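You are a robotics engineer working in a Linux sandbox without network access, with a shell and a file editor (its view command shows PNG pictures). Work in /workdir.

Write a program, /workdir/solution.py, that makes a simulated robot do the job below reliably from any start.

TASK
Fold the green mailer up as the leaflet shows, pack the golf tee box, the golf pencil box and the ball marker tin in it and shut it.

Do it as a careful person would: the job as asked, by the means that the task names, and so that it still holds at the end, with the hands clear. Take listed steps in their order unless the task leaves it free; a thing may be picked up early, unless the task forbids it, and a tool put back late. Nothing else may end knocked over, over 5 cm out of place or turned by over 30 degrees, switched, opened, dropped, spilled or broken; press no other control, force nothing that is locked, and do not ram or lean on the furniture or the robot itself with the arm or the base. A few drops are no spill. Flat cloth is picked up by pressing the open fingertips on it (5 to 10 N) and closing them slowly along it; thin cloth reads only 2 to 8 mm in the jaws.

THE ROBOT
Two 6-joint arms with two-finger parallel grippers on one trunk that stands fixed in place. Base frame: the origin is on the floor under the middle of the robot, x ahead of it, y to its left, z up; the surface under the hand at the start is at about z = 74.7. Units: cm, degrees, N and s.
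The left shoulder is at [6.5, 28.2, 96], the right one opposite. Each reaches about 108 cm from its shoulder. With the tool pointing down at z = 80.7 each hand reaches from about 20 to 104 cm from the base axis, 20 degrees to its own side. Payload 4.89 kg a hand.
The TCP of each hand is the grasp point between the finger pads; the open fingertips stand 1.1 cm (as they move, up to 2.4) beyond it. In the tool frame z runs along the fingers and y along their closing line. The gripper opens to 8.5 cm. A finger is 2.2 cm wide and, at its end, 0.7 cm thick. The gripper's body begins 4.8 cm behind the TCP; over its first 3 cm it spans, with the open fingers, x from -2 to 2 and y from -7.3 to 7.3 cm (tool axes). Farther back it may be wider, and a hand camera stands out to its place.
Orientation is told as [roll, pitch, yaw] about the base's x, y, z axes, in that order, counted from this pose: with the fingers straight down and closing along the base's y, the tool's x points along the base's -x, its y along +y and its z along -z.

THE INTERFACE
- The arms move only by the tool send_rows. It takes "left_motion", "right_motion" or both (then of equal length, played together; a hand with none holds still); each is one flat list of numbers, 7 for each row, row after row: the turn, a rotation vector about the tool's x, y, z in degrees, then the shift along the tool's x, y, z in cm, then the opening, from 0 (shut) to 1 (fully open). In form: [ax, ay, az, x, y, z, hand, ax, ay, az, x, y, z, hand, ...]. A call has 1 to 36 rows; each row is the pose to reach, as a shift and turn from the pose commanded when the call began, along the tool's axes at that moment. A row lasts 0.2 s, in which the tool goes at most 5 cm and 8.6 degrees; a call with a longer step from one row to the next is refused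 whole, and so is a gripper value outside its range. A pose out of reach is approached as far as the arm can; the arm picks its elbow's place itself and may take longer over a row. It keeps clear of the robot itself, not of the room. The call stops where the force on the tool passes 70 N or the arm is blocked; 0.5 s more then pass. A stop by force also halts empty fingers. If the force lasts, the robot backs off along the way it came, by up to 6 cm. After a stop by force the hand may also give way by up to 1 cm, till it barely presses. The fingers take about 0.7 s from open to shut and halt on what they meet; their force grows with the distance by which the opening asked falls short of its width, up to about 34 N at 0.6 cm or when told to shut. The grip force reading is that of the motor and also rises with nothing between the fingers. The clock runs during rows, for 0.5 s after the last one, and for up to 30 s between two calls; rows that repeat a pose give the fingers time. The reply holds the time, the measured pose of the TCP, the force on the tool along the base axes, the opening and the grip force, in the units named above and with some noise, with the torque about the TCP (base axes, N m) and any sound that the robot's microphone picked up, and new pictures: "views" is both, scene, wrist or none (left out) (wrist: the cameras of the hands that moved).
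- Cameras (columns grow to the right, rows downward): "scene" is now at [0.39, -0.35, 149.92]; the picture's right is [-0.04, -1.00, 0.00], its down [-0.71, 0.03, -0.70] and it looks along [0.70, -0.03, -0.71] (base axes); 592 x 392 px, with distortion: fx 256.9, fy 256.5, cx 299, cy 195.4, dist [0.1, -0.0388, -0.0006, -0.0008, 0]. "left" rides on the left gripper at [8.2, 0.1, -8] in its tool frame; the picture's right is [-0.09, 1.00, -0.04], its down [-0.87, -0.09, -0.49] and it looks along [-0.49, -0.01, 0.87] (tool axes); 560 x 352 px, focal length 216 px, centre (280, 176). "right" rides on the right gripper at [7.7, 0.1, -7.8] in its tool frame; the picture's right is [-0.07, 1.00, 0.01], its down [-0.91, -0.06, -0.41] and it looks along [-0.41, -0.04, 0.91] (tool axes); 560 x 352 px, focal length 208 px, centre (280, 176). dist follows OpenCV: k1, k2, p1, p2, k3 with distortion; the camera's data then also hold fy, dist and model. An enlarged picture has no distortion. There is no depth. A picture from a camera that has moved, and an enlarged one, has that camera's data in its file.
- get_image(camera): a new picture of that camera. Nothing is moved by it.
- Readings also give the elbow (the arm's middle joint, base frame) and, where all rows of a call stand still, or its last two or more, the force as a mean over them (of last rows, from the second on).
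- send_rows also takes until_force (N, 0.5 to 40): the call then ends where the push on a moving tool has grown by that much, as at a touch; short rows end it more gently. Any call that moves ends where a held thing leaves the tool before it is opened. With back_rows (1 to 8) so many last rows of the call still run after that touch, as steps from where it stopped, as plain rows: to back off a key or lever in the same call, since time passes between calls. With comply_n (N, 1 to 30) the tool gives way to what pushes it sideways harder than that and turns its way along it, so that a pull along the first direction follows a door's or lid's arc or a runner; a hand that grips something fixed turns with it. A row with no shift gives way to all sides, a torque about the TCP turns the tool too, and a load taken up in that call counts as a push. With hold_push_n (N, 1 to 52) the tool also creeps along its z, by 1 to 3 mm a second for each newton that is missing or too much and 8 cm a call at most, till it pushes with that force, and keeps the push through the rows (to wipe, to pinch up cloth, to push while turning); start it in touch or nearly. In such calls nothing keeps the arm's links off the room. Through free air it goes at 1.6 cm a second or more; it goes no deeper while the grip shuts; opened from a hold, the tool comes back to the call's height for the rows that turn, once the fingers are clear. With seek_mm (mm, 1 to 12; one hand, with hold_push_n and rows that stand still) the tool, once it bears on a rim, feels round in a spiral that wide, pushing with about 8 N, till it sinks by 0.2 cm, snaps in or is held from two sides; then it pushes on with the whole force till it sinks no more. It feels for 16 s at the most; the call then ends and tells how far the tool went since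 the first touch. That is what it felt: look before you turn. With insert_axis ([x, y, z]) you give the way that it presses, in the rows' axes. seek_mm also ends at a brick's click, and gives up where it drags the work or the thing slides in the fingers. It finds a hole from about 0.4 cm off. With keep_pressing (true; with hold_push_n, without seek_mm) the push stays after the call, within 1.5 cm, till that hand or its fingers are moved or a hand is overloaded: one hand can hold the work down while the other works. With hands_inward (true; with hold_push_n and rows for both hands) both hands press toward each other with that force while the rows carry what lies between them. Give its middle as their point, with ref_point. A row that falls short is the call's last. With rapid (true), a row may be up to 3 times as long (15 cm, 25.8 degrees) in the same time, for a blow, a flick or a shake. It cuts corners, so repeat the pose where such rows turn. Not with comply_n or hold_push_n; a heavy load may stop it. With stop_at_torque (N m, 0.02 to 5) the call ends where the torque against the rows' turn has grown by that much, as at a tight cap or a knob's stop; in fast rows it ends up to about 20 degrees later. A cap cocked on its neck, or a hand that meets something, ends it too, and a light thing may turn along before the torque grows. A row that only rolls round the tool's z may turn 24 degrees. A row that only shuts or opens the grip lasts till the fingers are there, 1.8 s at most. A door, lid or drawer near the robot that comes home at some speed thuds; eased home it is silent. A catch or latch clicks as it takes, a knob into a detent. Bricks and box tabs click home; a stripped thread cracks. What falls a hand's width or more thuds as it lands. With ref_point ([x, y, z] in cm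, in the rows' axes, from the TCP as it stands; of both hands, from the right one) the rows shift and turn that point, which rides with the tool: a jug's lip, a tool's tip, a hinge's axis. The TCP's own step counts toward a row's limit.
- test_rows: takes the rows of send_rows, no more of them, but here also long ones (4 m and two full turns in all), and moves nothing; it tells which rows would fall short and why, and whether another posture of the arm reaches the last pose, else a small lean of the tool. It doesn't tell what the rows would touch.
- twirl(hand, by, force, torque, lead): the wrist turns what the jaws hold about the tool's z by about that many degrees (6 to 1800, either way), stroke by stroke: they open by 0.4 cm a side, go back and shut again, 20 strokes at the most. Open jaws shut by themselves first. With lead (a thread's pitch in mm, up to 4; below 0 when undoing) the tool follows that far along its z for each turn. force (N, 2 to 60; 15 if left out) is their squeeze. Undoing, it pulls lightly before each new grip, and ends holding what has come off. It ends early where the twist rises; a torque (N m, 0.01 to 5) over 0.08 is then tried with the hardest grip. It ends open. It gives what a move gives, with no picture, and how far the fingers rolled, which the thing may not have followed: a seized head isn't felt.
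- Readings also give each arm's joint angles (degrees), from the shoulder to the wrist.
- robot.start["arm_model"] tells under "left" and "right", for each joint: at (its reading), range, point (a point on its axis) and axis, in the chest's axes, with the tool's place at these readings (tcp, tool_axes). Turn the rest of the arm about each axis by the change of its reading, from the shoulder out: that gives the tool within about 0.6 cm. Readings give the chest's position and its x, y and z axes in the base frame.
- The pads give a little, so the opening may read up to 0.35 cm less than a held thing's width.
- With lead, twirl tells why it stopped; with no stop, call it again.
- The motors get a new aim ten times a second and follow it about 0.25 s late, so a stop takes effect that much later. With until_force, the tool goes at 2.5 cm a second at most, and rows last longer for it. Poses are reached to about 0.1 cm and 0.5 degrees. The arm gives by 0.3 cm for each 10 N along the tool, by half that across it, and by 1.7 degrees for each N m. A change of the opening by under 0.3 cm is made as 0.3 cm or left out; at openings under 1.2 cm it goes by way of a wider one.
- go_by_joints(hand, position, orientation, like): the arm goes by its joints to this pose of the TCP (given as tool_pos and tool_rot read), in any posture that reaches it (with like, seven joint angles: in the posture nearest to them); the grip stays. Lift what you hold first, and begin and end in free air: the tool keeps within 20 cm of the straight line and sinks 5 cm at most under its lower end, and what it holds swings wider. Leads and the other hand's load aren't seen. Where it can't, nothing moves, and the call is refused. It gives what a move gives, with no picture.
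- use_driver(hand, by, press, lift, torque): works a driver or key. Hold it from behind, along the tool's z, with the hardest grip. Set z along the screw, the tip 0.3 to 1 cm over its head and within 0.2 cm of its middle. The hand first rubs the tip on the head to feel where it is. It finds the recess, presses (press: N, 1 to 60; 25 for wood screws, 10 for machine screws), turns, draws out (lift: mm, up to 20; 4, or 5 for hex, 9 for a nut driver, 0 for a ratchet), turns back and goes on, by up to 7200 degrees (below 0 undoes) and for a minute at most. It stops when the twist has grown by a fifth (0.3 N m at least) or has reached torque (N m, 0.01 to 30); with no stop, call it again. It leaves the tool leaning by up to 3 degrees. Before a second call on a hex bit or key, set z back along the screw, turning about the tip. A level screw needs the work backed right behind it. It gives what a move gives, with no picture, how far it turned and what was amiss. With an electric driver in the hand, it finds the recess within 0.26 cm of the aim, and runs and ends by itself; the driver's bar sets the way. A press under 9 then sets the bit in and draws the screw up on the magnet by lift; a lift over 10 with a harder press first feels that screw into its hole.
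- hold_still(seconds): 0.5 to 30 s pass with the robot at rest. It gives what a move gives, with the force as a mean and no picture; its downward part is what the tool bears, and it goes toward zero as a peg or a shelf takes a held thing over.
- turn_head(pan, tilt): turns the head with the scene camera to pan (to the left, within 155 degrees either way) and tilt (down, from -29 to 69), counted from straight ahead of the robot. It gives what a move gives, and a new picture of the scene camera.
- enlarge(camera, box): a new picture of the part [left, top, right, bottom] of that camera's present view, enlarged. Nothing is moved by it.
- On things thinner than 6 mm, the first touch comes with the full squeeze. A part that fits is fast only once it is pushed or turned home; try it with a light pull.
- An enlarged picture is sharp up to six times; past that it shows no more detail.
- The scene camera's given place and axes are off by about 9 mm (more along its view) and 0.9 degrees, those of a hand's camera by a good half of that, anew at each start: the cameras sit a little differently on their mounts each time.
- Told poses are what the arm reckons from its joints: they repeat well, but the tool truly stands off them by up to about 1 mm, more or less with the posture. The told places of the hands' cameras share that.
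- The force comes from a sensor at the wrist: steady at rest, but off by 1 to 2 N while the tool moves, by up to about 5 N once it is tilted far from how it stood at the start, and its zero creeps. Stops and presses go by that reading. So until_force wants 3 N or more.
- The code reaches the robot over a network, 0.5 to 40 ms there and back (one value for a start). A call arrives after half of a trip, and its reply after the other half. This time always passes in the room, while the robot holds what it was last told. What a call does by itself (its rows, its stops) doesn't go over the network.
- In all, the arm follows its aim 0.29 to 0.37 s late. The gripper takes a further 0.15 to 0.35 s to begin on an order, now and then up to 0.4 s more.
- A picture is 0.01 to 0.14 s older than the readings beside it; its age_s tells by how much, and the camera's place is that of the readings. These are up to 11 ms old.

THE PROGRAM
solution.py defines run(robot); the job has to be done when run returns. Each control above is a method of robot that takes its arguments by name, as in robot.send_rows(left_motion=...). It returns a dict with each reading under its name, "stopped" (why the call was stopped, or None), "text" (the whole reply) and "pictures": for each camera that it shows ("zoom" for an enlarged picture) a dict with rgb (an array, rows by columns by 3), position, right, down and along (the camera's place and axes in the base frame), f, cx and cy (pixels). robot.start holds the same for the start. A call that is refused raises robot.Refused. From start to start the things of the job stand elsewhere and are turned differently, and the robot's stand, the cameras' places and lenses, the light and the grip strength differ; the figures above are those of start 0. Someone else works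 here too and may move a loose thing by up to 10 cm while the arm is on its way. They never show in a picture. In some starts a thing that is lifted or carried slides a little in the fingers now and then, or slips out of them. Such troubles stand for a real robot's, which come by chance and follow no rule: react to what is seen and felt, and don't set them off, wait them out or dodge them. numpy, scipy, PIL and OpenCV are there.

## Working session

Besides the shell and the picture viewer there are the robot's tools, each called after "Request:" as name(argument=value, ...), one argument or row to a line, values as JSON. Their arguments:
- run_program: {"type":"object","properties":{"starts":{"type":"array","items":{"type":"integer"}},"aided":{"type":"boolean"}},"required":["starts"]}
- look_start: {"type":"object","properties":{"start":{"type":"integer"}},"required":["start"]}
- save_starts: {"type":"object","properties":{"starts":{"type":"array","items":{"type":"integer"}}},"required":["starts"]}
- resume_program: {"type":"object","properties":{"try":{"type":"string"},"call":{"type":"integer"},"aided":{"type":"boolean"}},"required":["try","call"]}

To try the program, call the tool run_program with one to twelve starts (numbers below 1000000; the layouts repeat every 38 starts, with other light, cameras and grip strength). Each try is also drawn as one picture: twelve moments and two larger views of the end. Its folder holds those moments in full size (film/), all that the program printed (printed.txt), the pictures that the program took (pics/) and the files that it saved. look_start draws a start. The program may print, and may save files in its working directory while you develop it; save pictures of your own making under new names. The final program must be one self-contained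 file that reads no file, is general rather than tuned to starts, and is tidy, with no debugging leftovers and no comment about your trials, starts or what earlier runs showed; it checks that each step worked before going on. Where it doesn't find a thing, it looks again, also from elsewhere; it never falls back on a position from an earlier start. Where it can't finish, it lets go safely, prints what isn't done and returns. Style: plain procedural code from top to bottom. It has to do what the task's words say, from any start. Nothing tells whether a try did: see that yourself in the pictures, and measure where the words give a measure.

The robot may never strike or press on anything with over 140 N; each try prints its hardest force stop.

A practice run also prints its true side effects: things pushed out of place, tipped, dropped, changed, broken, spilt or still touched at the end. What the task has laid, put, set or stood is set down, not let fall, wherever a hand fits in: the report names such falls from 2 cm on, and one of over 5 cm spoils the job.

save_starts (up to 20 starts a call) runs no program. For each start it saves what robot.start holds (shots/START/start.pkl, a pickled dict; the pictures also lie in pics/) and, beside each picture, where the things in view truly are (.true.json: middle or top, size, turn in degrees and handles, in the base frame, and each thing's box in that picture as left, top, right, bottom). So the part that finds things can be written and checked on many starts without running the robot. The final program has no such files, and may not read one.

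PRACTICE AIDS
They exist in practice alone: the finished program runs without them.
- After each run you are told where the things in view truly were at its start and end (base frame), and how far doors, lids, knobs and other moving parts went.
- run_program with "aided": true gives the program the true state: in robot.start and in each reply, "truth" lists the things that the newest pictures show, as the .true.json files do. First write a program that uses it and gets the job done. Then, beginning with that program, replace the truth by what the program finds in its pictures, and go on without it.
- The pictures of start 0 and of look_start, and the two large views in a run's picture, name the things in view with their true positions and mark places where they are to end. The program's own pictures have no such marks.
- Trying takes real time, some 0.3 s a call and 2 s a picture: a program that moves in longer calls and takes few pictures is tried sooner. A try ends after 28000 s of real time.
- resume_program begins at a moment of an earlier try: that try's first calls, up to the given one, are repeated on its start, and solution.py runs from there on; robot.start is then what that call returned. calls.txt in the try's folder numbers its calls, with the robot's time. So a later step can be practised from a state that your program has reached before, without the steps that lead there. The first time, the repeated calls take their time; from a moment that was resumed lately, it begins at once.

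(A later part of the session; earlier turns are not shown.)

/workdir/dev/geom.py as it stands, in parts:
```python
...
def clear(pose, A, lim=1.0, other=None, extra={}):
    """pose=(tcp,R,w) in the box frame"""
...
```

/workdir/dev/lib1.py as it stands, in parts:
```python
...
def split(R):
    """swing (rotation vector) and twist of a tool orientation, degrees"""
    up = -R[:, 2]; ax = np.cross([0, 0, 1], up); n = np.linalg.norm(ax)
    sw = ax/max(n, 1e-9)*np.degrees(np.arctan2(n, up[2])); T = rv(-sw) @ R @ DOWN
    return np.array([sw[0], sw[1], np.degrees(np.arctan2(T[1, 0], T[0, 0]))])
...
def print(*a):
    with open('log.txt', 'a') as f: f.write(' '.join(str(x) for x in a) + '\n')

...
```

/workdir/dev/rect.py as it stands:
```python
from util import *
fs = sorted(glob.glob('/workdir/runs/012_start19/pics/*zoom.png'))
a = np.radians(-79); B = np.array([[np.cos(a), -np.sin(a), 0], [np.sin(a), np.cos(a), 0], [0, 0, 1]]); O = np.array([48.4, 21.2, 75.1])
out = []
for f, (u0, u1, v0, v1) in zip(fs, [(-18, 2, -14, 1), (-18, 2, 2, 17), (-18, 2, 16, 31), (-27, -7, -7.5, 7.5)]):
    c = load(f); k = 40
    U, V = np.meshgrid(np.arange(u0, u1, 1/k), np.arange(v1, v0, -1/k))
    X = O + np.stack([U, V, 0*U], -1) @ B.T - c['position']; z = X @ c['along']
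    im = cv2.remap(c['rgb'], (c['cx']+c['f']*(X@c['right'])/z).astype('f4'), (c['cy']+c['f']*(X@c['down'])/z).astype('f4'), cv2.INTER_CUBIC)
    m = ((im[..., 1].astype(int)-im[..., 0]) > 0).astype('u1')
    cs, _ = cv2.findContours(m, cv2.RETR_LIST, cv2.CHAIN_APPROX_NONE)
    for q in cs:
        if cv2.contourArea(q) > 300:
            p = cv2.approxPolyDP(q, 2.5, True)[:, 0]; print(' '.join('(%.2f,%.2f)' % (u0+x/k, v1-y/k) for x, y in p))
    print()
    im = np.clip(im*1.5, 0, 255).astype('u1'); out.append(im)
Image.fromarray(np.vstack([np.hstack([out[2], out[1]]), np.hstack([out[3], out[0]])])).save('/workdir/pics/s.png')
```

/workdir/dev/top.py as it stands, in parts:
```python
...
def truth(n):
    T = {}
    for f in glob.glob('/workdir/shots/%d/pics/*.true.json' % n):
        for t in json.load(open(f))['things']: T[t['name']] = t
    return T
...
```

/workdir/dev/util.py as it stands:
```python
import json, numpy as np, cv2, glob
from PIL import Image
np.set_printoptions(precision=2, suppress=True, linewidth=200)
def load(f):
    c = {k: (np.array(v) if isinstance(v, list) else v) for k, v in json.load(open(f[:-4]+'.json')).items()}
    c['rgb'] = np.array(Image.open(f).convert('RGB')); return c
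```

View /workdir/pics/s.png

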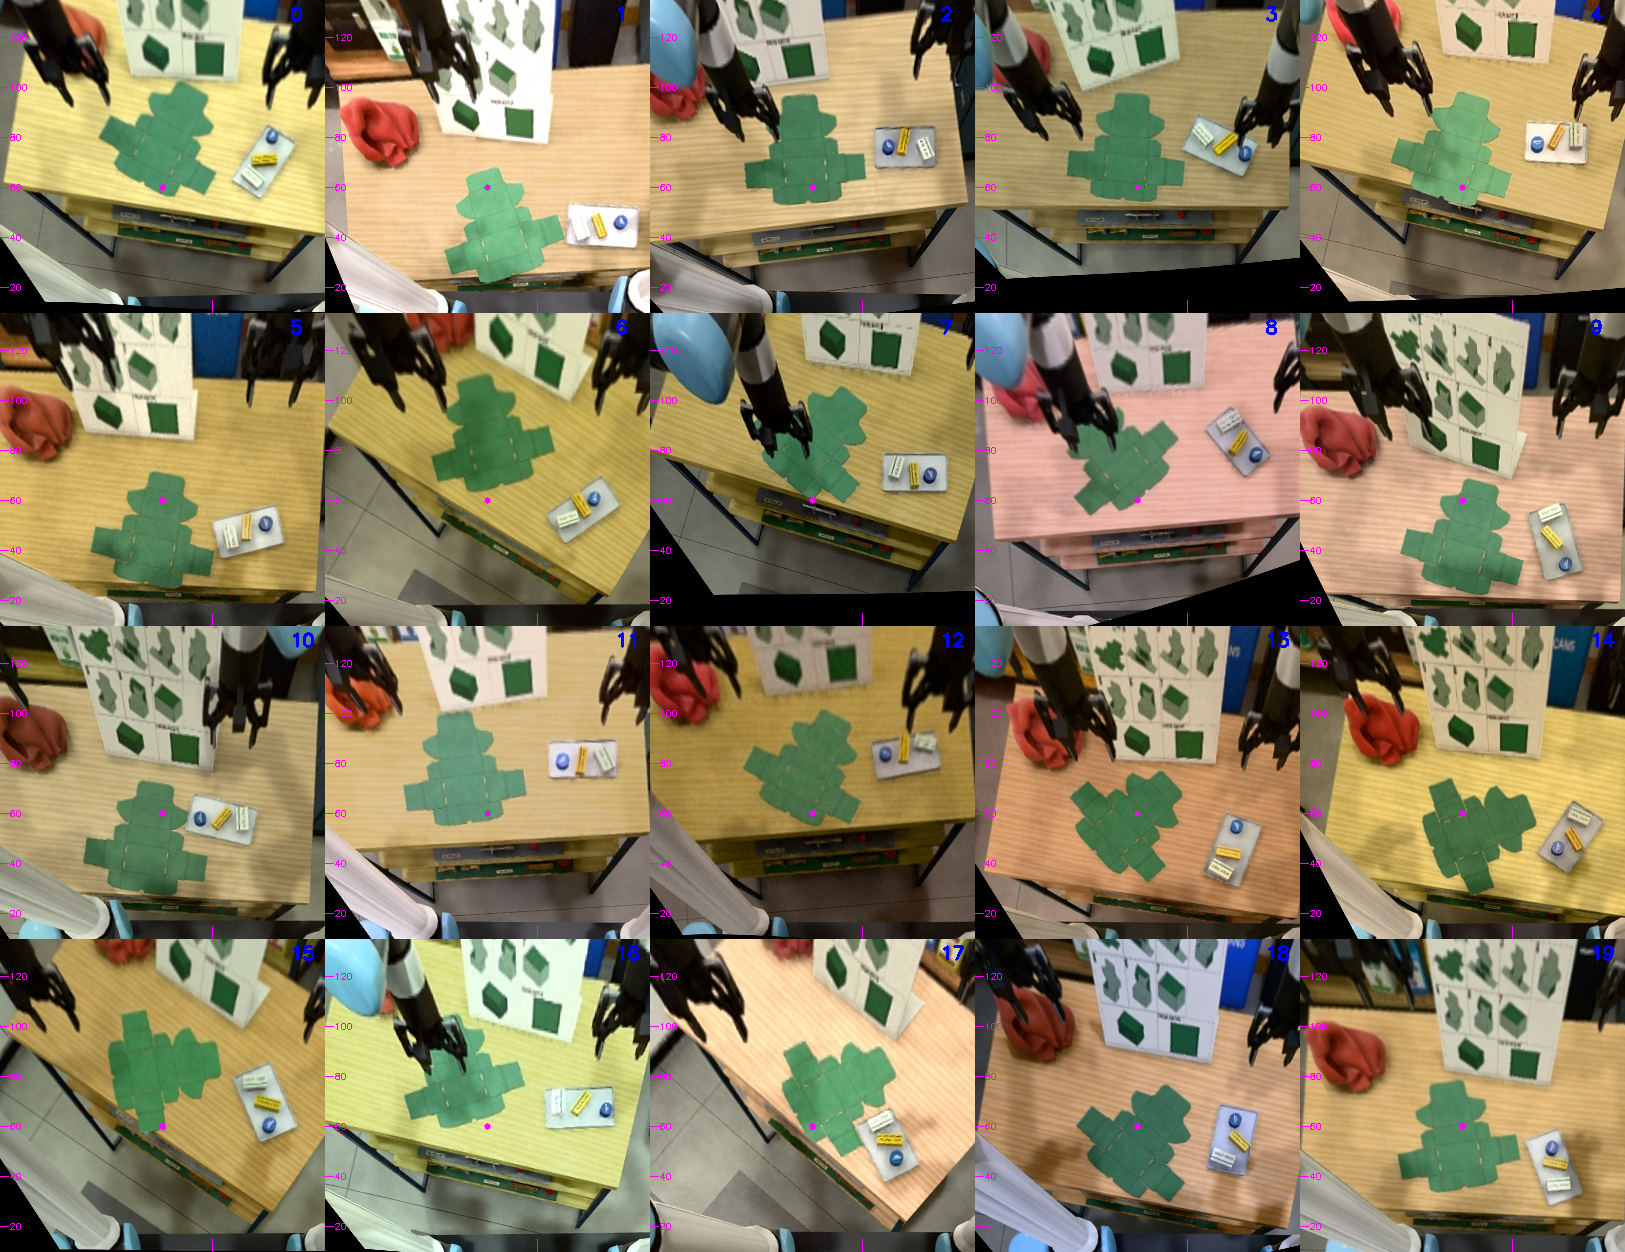

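```bash
mkdir -p /workdir/src; cd /workdir/src; cat > a_base.py <<'EOF'
"""Fold the green mailer, pack the three golf things in it and shut it.

Places on the mailer are given in its own frame: u to its right, v to its back and z up
from the table, with the origin under the middle of its base. Units are cm, degrees and N.
"""
import cv2
import numpy as np
from scipy.spatial.transform import Rotation

HANDS = ('left', 'right')
SIDE = {'left': -1, 'right': 1}
OTHER = {'left': 'right', 'right': 'left'}
OUTWARD = {'left': 180, 'right': 0}
UP = np.array([0.0, 0.0, 1.0])
DOWN = np.diag([-1.0, 1.0, -1.0])
OPEN = 8.5
CARD = 0.3

state = {}   # the robot, its newest readings and the pose last commanded to each hand
model = {}   # the mailer's place, its fold angles and the cameras' mounting errors


# ---------------------------------------------------------------- geometry

def turn(vector):
    return cv2.Rodrigues(np.radians(np.asarray(vector, float)))[0]


def turn_x(angle):
    return turn([angle, 0, 0])


def turn_y(angle):
    return turn([0, angle, 0])


def turn_z(angle):
    return turn([0, 0, angle])


def cos_sin(angle):
    return np.cos(np.radians(angle)), np.sin(np.radians(angle))


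def to_base(points, place=model):
    return np.asarray(points, float) @ turn_z(place['yaw']).T + [place['x'], place['y'], place['z']]


def to_mailer(points):
    return (np.asarray(points, float) - to_base([0, 0, 0])) @ turn_z(model['yaw'])


def tip_length(width):
    """How far the fingertips stand beyond the TCP at this opening."""
    return np.sqrt(5.715 ** 2 - (width / 2 - 0.544) ** 2) - 3.25


def tip_reach(tool, direction, half=(1.1, 0.42)):
    """How far the end face of the shut fingers extends from its middle in this direction."""
    return np.abs(tool.T @ direction)[:2] @ half


def aim(closing, toward=0, lean=0):
    """Tool axes that close along one azimuth, with the wrist leaning toward another."""
    c, s = cos_sin(toward)
    return turn([-s * lean, c * lean, 0]) @ turn_z(closing - 90) @ DOWN


def pose(tip, tool, width=0, offset=(0, 0, 0)):
    """Hand pose that puts the point between the fingertips (plus a tool offset) at a mailer place."""
    axes = turn_z(model['yaw']) @ tool
    return to_base(tip) - axes @ (UP * tip_length(width) + offset), axes, width


def swing_twist(axes):
    """Split tool axes into a lean (a level rotation vector) and a turn about the upright."""
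    wrist = -axes[:, 2]
    level = np.cross(UP, wrist)
    size = np.linalg.norm(level)
    swing = level / max(size, 1e-9) * np.degrees(np.arctan2(size, wrist[2]))
    rest = turn(-swing) @ axes @ DOWN
    return swing + UP * np.degrees(np.arctan2(rest[1, 0], rest[0, 0]))


# ---------------------------------------------------------------- motion

def measured(hand):
    reading = state['reading']
    axes = Rotation.from_euler('xyz', reading[hand + '_tool_rot'], degrees=True).as_matrix() @ DOWN
    return np.array(reading[hand + '_tool_pos'], float), axes


def opening(hand):
    return state['reading'][hand + '_grip_width']


def force(hand):
    return np.array(state['reading'][hand + '_contact_force']) @ turn_z(model['yaw'])


def fingertip(hand):
    position, axes = measured(hand)
    return to_mailer(position + axes[:, 2] * tip_length(opening(hand)))


def wait(seconds):
    state['reading'] = state['robot'].hold_still(seconds=seconds)


def in_rows(paths, step, spin):
    """Cut the hands' paths into equally many rows of limited length and turn."""
    rows = {hand: [] for hand in paths}
    last = {hand: state[hand] for hand in paths}
    for index in range(max(len(path) for path in paths.values())):
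        legs, count = {}, 1
        for hand, path in paths.items():
            goal = path[min(index, len(path) - 1)]
            start, end = (np.r_[p[0], swing_twist(p[1]), p[2]] for p in (last[hand], goal))
            change = end - start
            swing = np.hypot(change[3], change[4])
            angle = 1.05 * (0.6 * swing + max(abs(change[5]), 0.4 * swing))
            count = max(count, int(np.ceil(max(np.linalg.norm(change[:3]) / step, angle / spin))))
            legs[hand], last[hand] = (start, end), goal
        for hand, (start, end) in legs.items():
            for q in np.linspace(start, end, count + 1)[1:]:
                rows[hand].append((q[:3], turn([q[3], q[4], 0]) @ turn_z(q[5]) @ DOWN, q[6]))
    return rows


def move(paths, step=4.0, spin=8.0, **options):
    """Play a list of poses for one or both hands. True if the move ended early at a touch."""
    rows = in_rows(paths, step, spin)
    while any(rows.values()):
        motions = {}
        for hand in rows:
            origin, frame, _ = state[hand]
            motions[hand + '_motion'] = [
                float(value) for position, axes, width in rows[hand][:36]
                for value in (*Rotation.from_matrix(frame.T @ axes).as_rotvec(degrees=True),
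                              *(position - origin) @ frame, np.clip(width / OPEN, 0, 1))]
        reading = state['reading'] = state['robot'].send_rows(**motions, **options)
        state['clicks'] += sum(line.count('click') for line in reading['text'].split('\n') if 'heard' in line)
        stop = reading['stopped']
        done = int(stop.split('row ')[1].split()[0].strip(':')) if stop and 'in row ' in stop else 36
        for hand in rows:
            state[hand] = rows[hand][:done][-1]
        wanted = {hand: rows.get(hand, [])[done:] or [state[hand]] for hand in HANDS}
        rows = {hand: rows[hand][done:] for hand in rows}
        short = [hand for hand in HANDS if hand + ' hand out of reach' in reading['text']]
        for hand in HANDS if stop else short:
            state[hand] = (*measured(hand), state[hand][2])
        if stop and 'held thing left' in stop:
            rows = in_rows(wanted, step, spin)
        elif stop and 'until_force' in options:
            return True
        elif stop:
            raise RuntimeError('a move was ' + stop)
        elif short and any(rows.values()):
            rows = in_rows(rows, step, spin)
    return False


def go(hand, *path, **options):
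    return move({hand: path}, **options)


def lookout(hand):
    """Resting pose beside and above the mailer, from which the hand's camera sees all of it."""
    return pose([SIDE[hand] * 21, 0, 26], aim(180, OUTWARD[hand], 32))


def park():
    move({hand: [lookout(hand)] for hand in HANDS})

EOF
cat > b_see.py <<'EOF'

# ---------------------------------------------------------------- the mailer's shape

def mirrored(half):
    return half + [(-u, v) for u, v in half[::-1]]


def make_panels():
    """Each panel of the flat blank: its parent, a point on its crease, its folding axis, its outline."""
    panels = {
        'base': (None, (0, 0), (0, 0), mirrored([(8.83, -5.65), (8.83, 5.65)])),
        'front wall': ('base', (0, -5.65), (-1, 0), mirrored([(8.5, -12.92), (8.5, -5.65)])),
        'back wall': ('base', (0, 5.65), (1, 0), mirrored([(8.5, 5.65), (8.5, 12.93)])),
        'lid': ('back wall', (0, 12.93), (1, 0), mirrored([(7.7, 12.93), (7.7, 23.9)])),
        'tuck': ('lid', (0, 23.9), (1, 0), mirrored([(7.17, 23.9), (7.17, 28.4), (6.5, 29.9), (5.1, 30.45)]))}
    ear = [(8.5, 6.03), (13.1, 6.03), (13.5, 6.43), (13.5, 11.15), (11.05, 12.5), (8.5, 12.68)]
    wing = [(7.7, 13.15), (8.65, 13.27), (9.7, 13.62), (10.8, 14.3), (11.95, 15.25), (13.3, 16.85),
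            (13.86, 17.9), (13.86, 21.0), (7.7, 23.25)]
    for hand, sign in SIDE.items():
        for name, parent, outline in (
                ('front ear', 'front wall', [(u, -v) for u, v in ear]),
                ('back ear', 'back wall', ear),
                ('outer wall', 'base', [(8.83, -5.73), (16.13, -5.73), (16.13, 5.73), (8.83, 5.73)]),
                ('wall top', hand + ' outer wall', [(16.13, -5.3), (16.81, -5.3), (16.81, 5.3), (16.13, 5.3)]),
                ('inner wall', hand + ' wall top', [(16.81, -5.3), (23.7, -4.98), (23.7, 4.98), (16.81, 5.3)]),
                ('wing', 'lid', wing)):
            outline = [(sign * u, v) for u, v in outline]
            panels[hand + ' ' + name] = (parent, outline[0], (0, -sign), outline)
    return panels

EOF
cd ..; ls runs/012_start19/pics | head -30; cat runs/029_start2/pics/243_zoom.json; grep -h "out of reach" -r runs/*/log.txt runs/*/printed.txt | head -3
```

```text
000_left.json
000_left.png
000_right.json
000_right.png
000_scene.json
000_scene.png
003_left.json
003_left.png
004_zoom.json
004_zoom.png
008_left.json
008_left.png
009_zoom.json
009_zoom.png
012_left.json
012_left.png
013_zoom.json
013_zoom.png
017_left.json
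017_left.png
018_zoom.json
018_zoom.png
021_left.json
021_left.png
022_zoom.json
022_zoom.png
026_left.json
026_left.png
027_zoom.json
027_zoom.png
{"position": [0.2, 1.06, 149.72], "right": [0.1198, -0.9928, 0.0], "down": [-0.7233, -0.0873, -0.685], "along": [0.6801, 0.0821, -0.7285], "f": 1997.1, "cx": 613.7, "cy": 243.6, "age_s": 0.033}hooked t=61 L[-2.91 27.79 0.72] w7.92 F[-0. 0.9 0.3] R[ 2.54 -0.17 0.51] w0.00 F[ 4.2 -2.1 20.4] M[-0.4 0. 0.1] -86 t0 |left hand out of reach, approached as far as the arm can: row 6 (row 6: joint 3 at its end (1 is at the shoulder); short by 0.2 cm and 6.0 degrees)
```

```bash
cd /workdir/dev; python3 rect.py
```

```text
(-8.50,-1.73) (-8.25,-1.75) (-8.18,-1.90) (-8.18,-3.97) (-8.25,-4.08) (-8.57,-4.08) (-8.65,-3.97) (-8.68,-2.10) (-8.65,-1.80)
(-18.00,1.00) (-18.00,-5.30) (-16.38,-5.33) (-16.23,-5.72) (-9.85,-5.75) (-9.15,-5.58) (-8.80,-5.70) (-8.85,-5.88) (-13.43,-5.90) (-13.85,-6.35) (-13.75,-11.03) (-11.35,-12.35) (-8.85,-12.50) (-8.68,-12.70) (-1.45,-12.68) (-1.12,-12.00) (-0.85,-11.75) (-0.35,-11.60) (0.25,-11.75) (0.62,-12.15) (0.82,-12.65) (1.98,-12.65) (1.98,1.00)

(-13.57,17.00) (-12.20,15.40) (-11.07,14.45) (-9.95,13.78) (-8.90,13.43) (-8.10,13.32) (-8.03,13.18) (-8.57,13.12) (-8.90,12.80) (-11.40,12.60) (-13.80,11.20) (-13.75,6.50) (-13.32,6.10) (-8.78,6.15) (-8.72,6.03) (-9.00,5.88) (-9.53,6.00) (-12.75,6.03) (-16.18,5.93) (-16.23,5.60) (-16.32,5.53) (-18.00,5.47) (-18.00,2.05) (-8.53,2.07) (-8.50,4.38) (-8.10,4.32) (-8.07,2.07) (1.98,2.07) (1.98,17.00)

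(1.98,30.65) (-5.35,30.60) (-6.10,30.43) (-6.68,30.05) (-7.20,29.35) (-7.38,28.68) (-7.38,24.20) (-7.90,23.95) (-7.95,23.40) (-13.70,21.25) (-14.10,21.02) (-14.07,18.02) (-12.45,16.02) (1.98,16.02)

(-8.65,-1.57) (-8.25,-1.65) (-8.25,-3.82) (-8.32,-3.90) (-8.70,-3.85) (-8.73,-1.75)
(-8.35,4.28) (-8.27,2.05) (-8.35,1.95) (-8.62,1.92) (-8.75,2.12) (-8.75,4.12) (-8.62,4.28)
(-7.02,6.62) (-14.03,6.60) (-13.95,6.35) (-13.60,6.03) (-9.07,6.08) (-8.95,5.92) (-9.20,5.80) (-9.88,5.95) (-16.40,5.83) (-16.48,5.47) (-16.60,5.40) (-24.00,5.05) (-24.02,4.10) (-24.27,3.88) (-24.12,3.70) (-24.12,2.20) (-24.27,2.12) (-24.00,1.88) (-23.98,-1.75) (-24.25,-2.00) (-24.07,-2.10) (-24.07,-3.65) (-24.23,-3.72) (-23.98,-3.95) (-23.93,-4.90) (-16.48,-5.15) (-16.38,-5.55) (-9.90,-5.57) (-9.15,-5.43) (-8.88,-5.53) (-8.93,-5.70) (-13.53,-5.72) (-13.65,-5.85) (-8.18,-5.85) (-7.02,4.33)
```

View /workdir/pics/s.png

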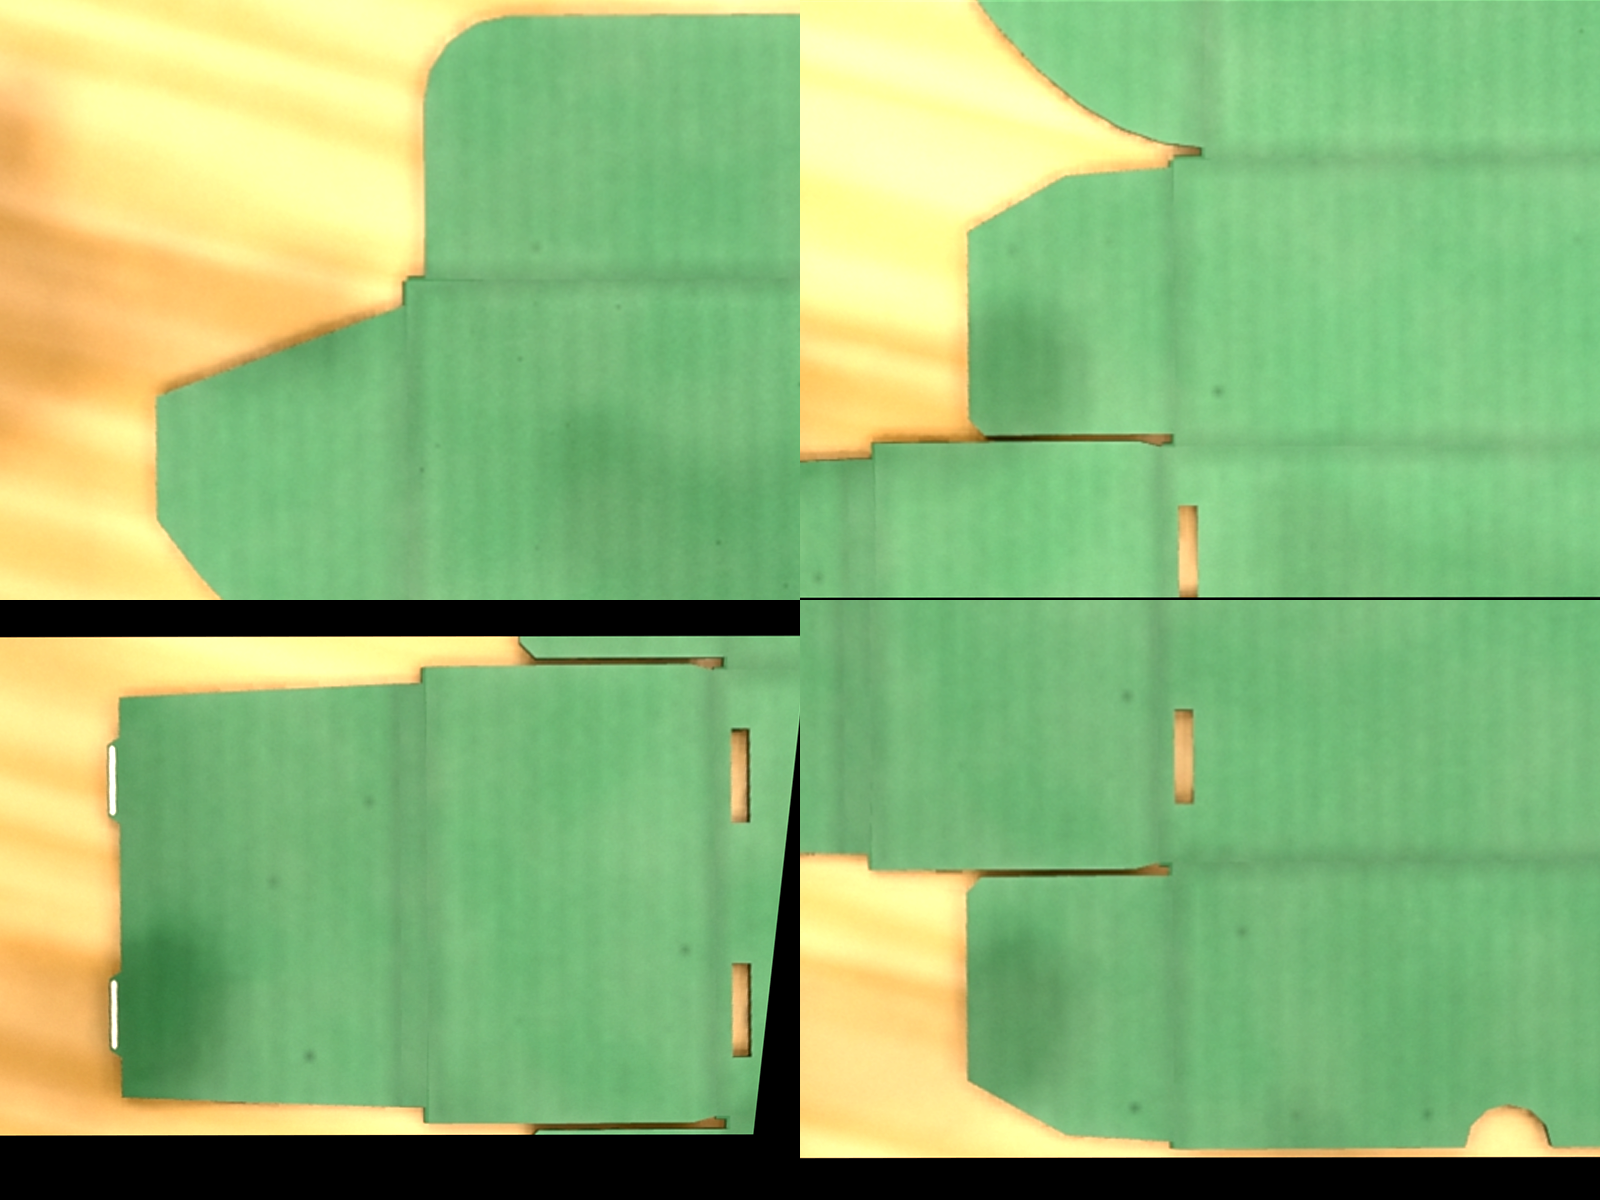

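```bash
cd /workdir/src; cat >> b_see.py <<'EOF'

PANELS = make_panels()


def make_mesh():
    """Per panel the corners of both faces and the border lines; and the cut edges in short pieces."""
    corners, borders, pieces, facing, owner = [], [], [], [], []
    for index, (name, (_, _, _, outline)) in enumerate(PANELS.items()):
        outline = np.array(outline)
        creases = [p for other, p in PANELS.items() if p[0] and name in (other, p[0])]
        lines = []
        for a, b in zip(outline, np.roll(outline, -1, 0)):
            normal = np.array([b[1] - a[1], a[0] - b[0]]) / np.linalg.norm(b - a)
            normal *= np.sign(normal @ (a - outline.mean(0)))
            lines.append([*normal, -normal @ a])
            if any(abs(normal @ axis) + abs(normal @ (a - crease)) < 0.01 for _, crease, axis, _ in creases):
                continue
            cuts = np.linspace(a, b, int(np.linalg.norm(b - a) / 1.5) + 2)
            for p, q in zip(cuts, cuts[1:]):
                pieces.append([[*p, 0], [*q, 0], [*q, CARD], [*p, CARD]])
                facing.append([*normal, 0])
                owner.append(index)
        corners.append([[*p, z] for p in np.resize(outline, (9, 2)) for z in (0, CARD)])
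        borders.append(np.resize(lines, (9, 3)))
    return [np.array(part) for part in (corners, borders, pieces, facing, owner)]


CORNERS, BORDERS, PIECES, FACING, OWNER = make_mesh()


def panel_frames(place):
    """Turns and shifts that carry the flat panels to where they stand in the base frame."""
    frames = {None: (turn_z(place['yaw']), to_base([0, 0, 0], place))}
    for name, (parent, crease, axis, _) in PANELS.items():
        fold = turn(np.array([*axis, 0]) * place.get(name, 0))
        hinge = np.array([*crease, CARD / 2])
        axes, shift = frames[parent]
        frames[name] = axes @ fold, axes @ (hinge - fold @ hinge) + shift
    return [np.array([frames[name][part] for name in PANELS]) for part in (0, 1)]


# ---------------------------------------------------------------- cameras

def mounting(camera):
    return [(camera, index) for index in range(6)]


def eye(view, place=model):
    """Position and axes (right, down, along) of a picture's camera, less its mounting error."""
    axes = np.column_stack([view['right'], view['down'], view['along']])
    error = [place.get(key, 0) for key in mounting(view['camera'])]
    return view['position'] + axes @ error[:3], axes @ turn(error[3:])


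def project(view, points, place=model):
    position, axes = eye(view, place)
    local = (points - position) @ axes
    flat = local[..., :2] / np.maximum(local[..., 2:], 0.5)
    if view.get('dist') is not None:
        square = np.minimum((flat ** 2).sum(-1, keepdims=True), 3)
        flat = flat * (1 + view['dist'][0] * square + view['dist'][1] * square ** 2)
    return flat * [view['f'], view.get('fy', view['f'])] + [view['cx'], view['cy']]


def resample(view, image, points):
    """The image's values at a grid of points in the base frame; zero outside the picture."""
    return cv2.remap(image, project(view, points).astype(np.float32), None, cv2.INTER_LINEAR)


def as_view(camera, picture):
    """Add 'green' (1 on the card, -1 elsewhere) and 'known' (0 where the robot may hide it)."""
    red, green, blue = cv2.split(cv2.GaussianBlur(picture['rgb'].astype(np.float32), (0, 0), 0.7))
    level = np.clip(((green - red) / (green + red + 20) - 0.11) / 0.06, -1, 1)
    known = (blue < 1.08 * green) | (red > green)
    known &= (np.maximum(red, green) > 70) | (level > 0.99) | (red > 1.5 * blue + 10)
    known = known.astype(np.float32)
    return dict(picture, camera=camera, green=level * known, known=known)


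def take_picture(camera):
    return as_view(camera, state['robot'].get_image(camera=camera)['pictures'][camera])


def zoom(camera, points, margin=0.12):
    """An enlarged picture round these points, or the whole picture if they are out of view."""
    view = dict(state['lens'][camera])
    if camera in HANDS:
        (position, axes), (position_then, axes_then) = measured(camera), view['hand']
        change = axes @ axes_then.T
        view.update({key: change @ view[key] for key in ('right', 'down', 'along')},
                    position=position + change @ (view['position'] - position_then))
    pixels = project(view, np.reshape(points, (-1, 3)))
    pad = margin * np.ptp(pixels, axis=0).max()
    box = np.clip([pixels.min(0) - pad, pixels.max(0) + pad], 0, view['rgb'].shape[1::-1])
    if (box[1] - box[0]).min() < 20:
        return take_picture(camera)
    reply = state['robot'].enlarge(camera=camera, box=[int(value) for value in box.ravel()])
    return as_view(camera, reply['pictures']['zoom'])


# ---------------------------------------------------------------- finding the mailer

PLACE = ['x', 'y', 'yaw']


def card_corners(place=model):
    axes, shift = panel_frames(place)
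    return CORNERS @ axes.transpose(0, 2, 1) + shift[:, None]


def draw(view, place, size):
    """How the mailer would look in this view: 1 on its green faces, -1 on cut edges and elsewhere."""
    axes, shift = panel_frames(place)
    position = eye(view, place)[0]
    pieces = PIECES @ axes[OWNER].transpose(0, 2, 1) + shift[OWNER, None]
    toward = np.einsum('nij,nj,ni->n', axes[OWNER], FACING, position - pieces[:, 0]) > 0
    pieces, owner = pieces[toward], OWNER[toward]
    ends = (pieces.mean(1) - shift[:, None]) @ axes
    rays = (position - shift[:, None]) @ axes - ends
    along = (CARD / 2 - ends[..., 2]) / (rays[..., 2] + 1e-9)
    hits = ends + rays * along[..., None]
    hits[..., 2] = 1
    hidden = ((hits @ BORDERS.transpose(0, 2, 1)).max(2) < 0.1) & (along > 0) & (along < 1)
    hidden[owner, np.arange(len(owner))] = False

    def fine(points):
        return np.round((project(view, points, place) * 2 + 0.5) * 16).astype(np.int32)

    image = np.zeros(np.multiply(view['green'].shape, 2), np.uint8)
    for corners in fine(CORNERS @ axes.transpose(0, 2, 1) + shift[:, None]):
        cv2.fillConvexPoly(image, cv2.convexHull(corners), 255, shift=4)
    for piece in fine(pieces[~hidden.any(0)]):
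        cv2.fillConvexPoly(image, piece, 0, shift=4)
    image = cv2.resize(image, view['green'].shape[::-1], interpolation=cv2.INTER_AREA)
    return cv2.resize(image, size, interpolation=cv2.INTER_AREA).astype(np.float32) / 127.5 - 1


def agreement(views, place):
    """Green seen on the drawn mailer less other colours seen on it, as a share of all green seen."""
    score = sum(((draw(view, place, view['green'].shape[::-1]) + 1) / 2 * view['green']).sum() for view in views)
    return score / (1 + sum(np.maximum(view['green'], 0).sum() for view in views))


def spread(key):
    """How far a value may plausibly lie from its last estimate, and a change that just shows."""
    if key in PANELS:
        return 15, 0.3
    if isinstance(key, tuple):
        return (1.0 if key[0] == 'scene' else 0.5), 0.05
    return (10, 0.15) if key == 'yaw' else (5, 0.05)


def fit(views, place, keys, scales=(16, 16, 8, 8, 4, 4, 2, 2, 2)):
    """Adjust the named values, from coarse to fine, until the drawn mailer matches the pictures."""
    first = np.array([place.get(key, 0) for key in keys], float)
    sigma, nudge = np.array([spread(key) for key in keys]).T
    values = first.copy()
    for scale in scales:
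        place = {**place, **dict(zip(keys, values))}
        normal, pull = np.diag(1 / sigma ** 2), (first - values) / sigma ** 2
        for view in views:
            size = tuple(max(4, side // scale) for side in view['green'].shape[::-1])
            known, green = (cv2.resize(view[part], size, interpolation=cv2.INTER_AREA) for part in ('known', 'green'))

            def misfit(change):
                return cv2.GaussianBlur(known * draw(view, {**place, **change}, size) - green, (3, 3), 0).ravel()

            error = misfit({})
            slopes = np.zeros((len(keys), error.size), np.float32)
            for index, (key, step) in enumerate(zip(keys, nudge * scale)):
                if not isinstance(key, tuple) or key[0] == view['camera']:
                    slopes[index] = (misfit({key: place[key] + step}) - misfit({key: place[key] - step})) / (2 * step)
            weighted = slopes / (1 + error ** 2 * 4 / scale)
            normal += weighted @ slopes.T
            pull -= weighted @ error
        values += np.clip(np.linalg.solve(normal, pull), -4 * nudge * scale, 4 * nudge * scale)
    return {**place, **dict(zip(keys, values))}


def table_grid():
    """Points a centimetre apart at table height; rows run along x and columns along y."""
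    x, y = np.mgrid[0:140, -70:100]
    return np.dstack([x, y, np.full(x.shape, model['z'])])


def footprint(place, grid):
    """The cells of the grid that the mailer covers, seen from above."""
    image = np.zeros(grid.shape[:2], np.uint8)
    for corners in card_corners(place):
        cells = np.round((corners - grid[0, 0])[:, 1::-1] * 16).astype(np.int32)
        cv2.fillConvexPoly(image, cv2.convexHull(cells), 1, shift=4)
    return image


def search_blank(view):
    """The best place for the flat blank anywhere on the table, and how well it matches there."""
    grid = table_grid()
    seen = cv2.copyMakeBorder(resample(view, view['green'], grid), *[34] * 4, cv2.BORDER_CONSTANT)
    best = (-np.inf, {})
    for yaw in range(-270, 90, 6):
        shape = footprint(dict(zip('xyz', grid[34, 34]), yaw=yaw), grid[:69, :69]).astype(np.float32)
        _, score, _, (column, row) = cv2.minMaxLoc(cv2.matchTemplate(seen, shape / shape.sum(), cv2.TM_CCORR))
        if score > best[0]:
            best = score, dict(zip('xyz', grid[row, column]), yaw=yaw)
    return best

EOF
cd ../dev; cat > t1.py <<'EOF'
import pickle, time
from top import truth
from PIL import Image
for f in 'a_base', 'b_see': exec(open('../src/%s.py' % f).read())
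ims = []
for n in range(20):
    s = pickle.load(open('/workdir/shots/%d/start.pkl' % n, 'rb')); T = truth(n)['green mailer']; t = time.time()
    V = [as_view(k, p) for k, p in s['pictures'].items()]; sc = [v for v in V if v['camera'] == 'scene']
    model.clear(); model['z'] = 75
    q, p = search_blank(sc[0]); p = fit(V, p, PLACE+['z'], (8, 4, 4, 2, 2))
    print(n, '%.2f' % q, np.round([p['x']-T['centre'][0], p['y']-T['centre'][1], p['z']-T['foot_top_z'][0], p['yaw']-T['yaw']], 1), '%.2f %.1fs' % (agreement(V, p), time.time()-t))
    if n in (1, 4, 8, 11, 12, 16, 17, 18):
        for v in V:
            if v['camera'] != 'right':
                g = (v['green']*127+128).astype('u1'); d = draw(v, p, g.shape[::-1]); im = np.dstack([g]*3); im[cv2.Canny((d*127+128).astype('u1'), 100, 200) > 0] = (255, 0, 0)
                ims.append(cv2.resize(im, (400, 256), interpolation=cv2.INTER_AREA))
Image.fromarray(np.vstack([np.hstack(ims[i:i+4]) for i in range(0, 16, 4)])).save('/workdir/pics/s.png')
EOF
python3 t1.py
```

```text
0 0.82 [-0.3  0.1  0.1 -0.2] 0.78 0.4s
1 0.84 [ 0.  -0.4 -0.4  0. ] 0.84 0.3s
2 0.77 [-0.5 -0.5 -0.4 -0.2] 0.86 0.4s
3 0.75 [ 0.  -0.1 -0.6  0.8] 0.85 0.4s
4 0.76 [ 0.1 -0.3 -0.4  1. ] 0.81 0.3s
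5 0.85 [ 0.3 -0.2  0.1  0.2] 0.76 0.3s
6 0.85 [ 0.6 -0.  -0.7  0.6] 0.64 0.3s
7 0.75 [ 0.3  0.1 -0.6  0.8] 0.83 0.3s
8 0.50 [ 0.6  0.4 -1.8 -1. ] 0.85 0.3s
9 0.78 [-0.5 -0.4  0.1 -0.4] 0.76 0.2s
10 0.82 [ 0.  -0.1 -0.6  1.3] 0.68 0.3s
11 0.74 [ 0.7 -0.1 -0.6 -0.4] 0.84 0.4s
12 0.68 [ 0.3  0.2 -0.6  0.9] 0.87 0.3s
13 0.66 [-0.4 -0.4 -0.7 -0.3] 0.77 0.4s
14 0.69 [-0.5 -0.1 -0.4 -0.4] 0.78 0.3s
15 0.80 [-0.   0.7 -0.4 -0. ] 0.78 0.3s
16 0.67 [ 0.5  0.3 -1.2 -0.2] 0.77 0.4s
17 0.82 [ 0.   0.4 -0.1 -0.5] 0.84 0.3s
18 0.80 [-0.3 -0.3  0.4 -0.6] 0.76 0.3s
19 0.74 [ 0.1 -0.2 -1.2  0.1] 0.74 0.3s
```

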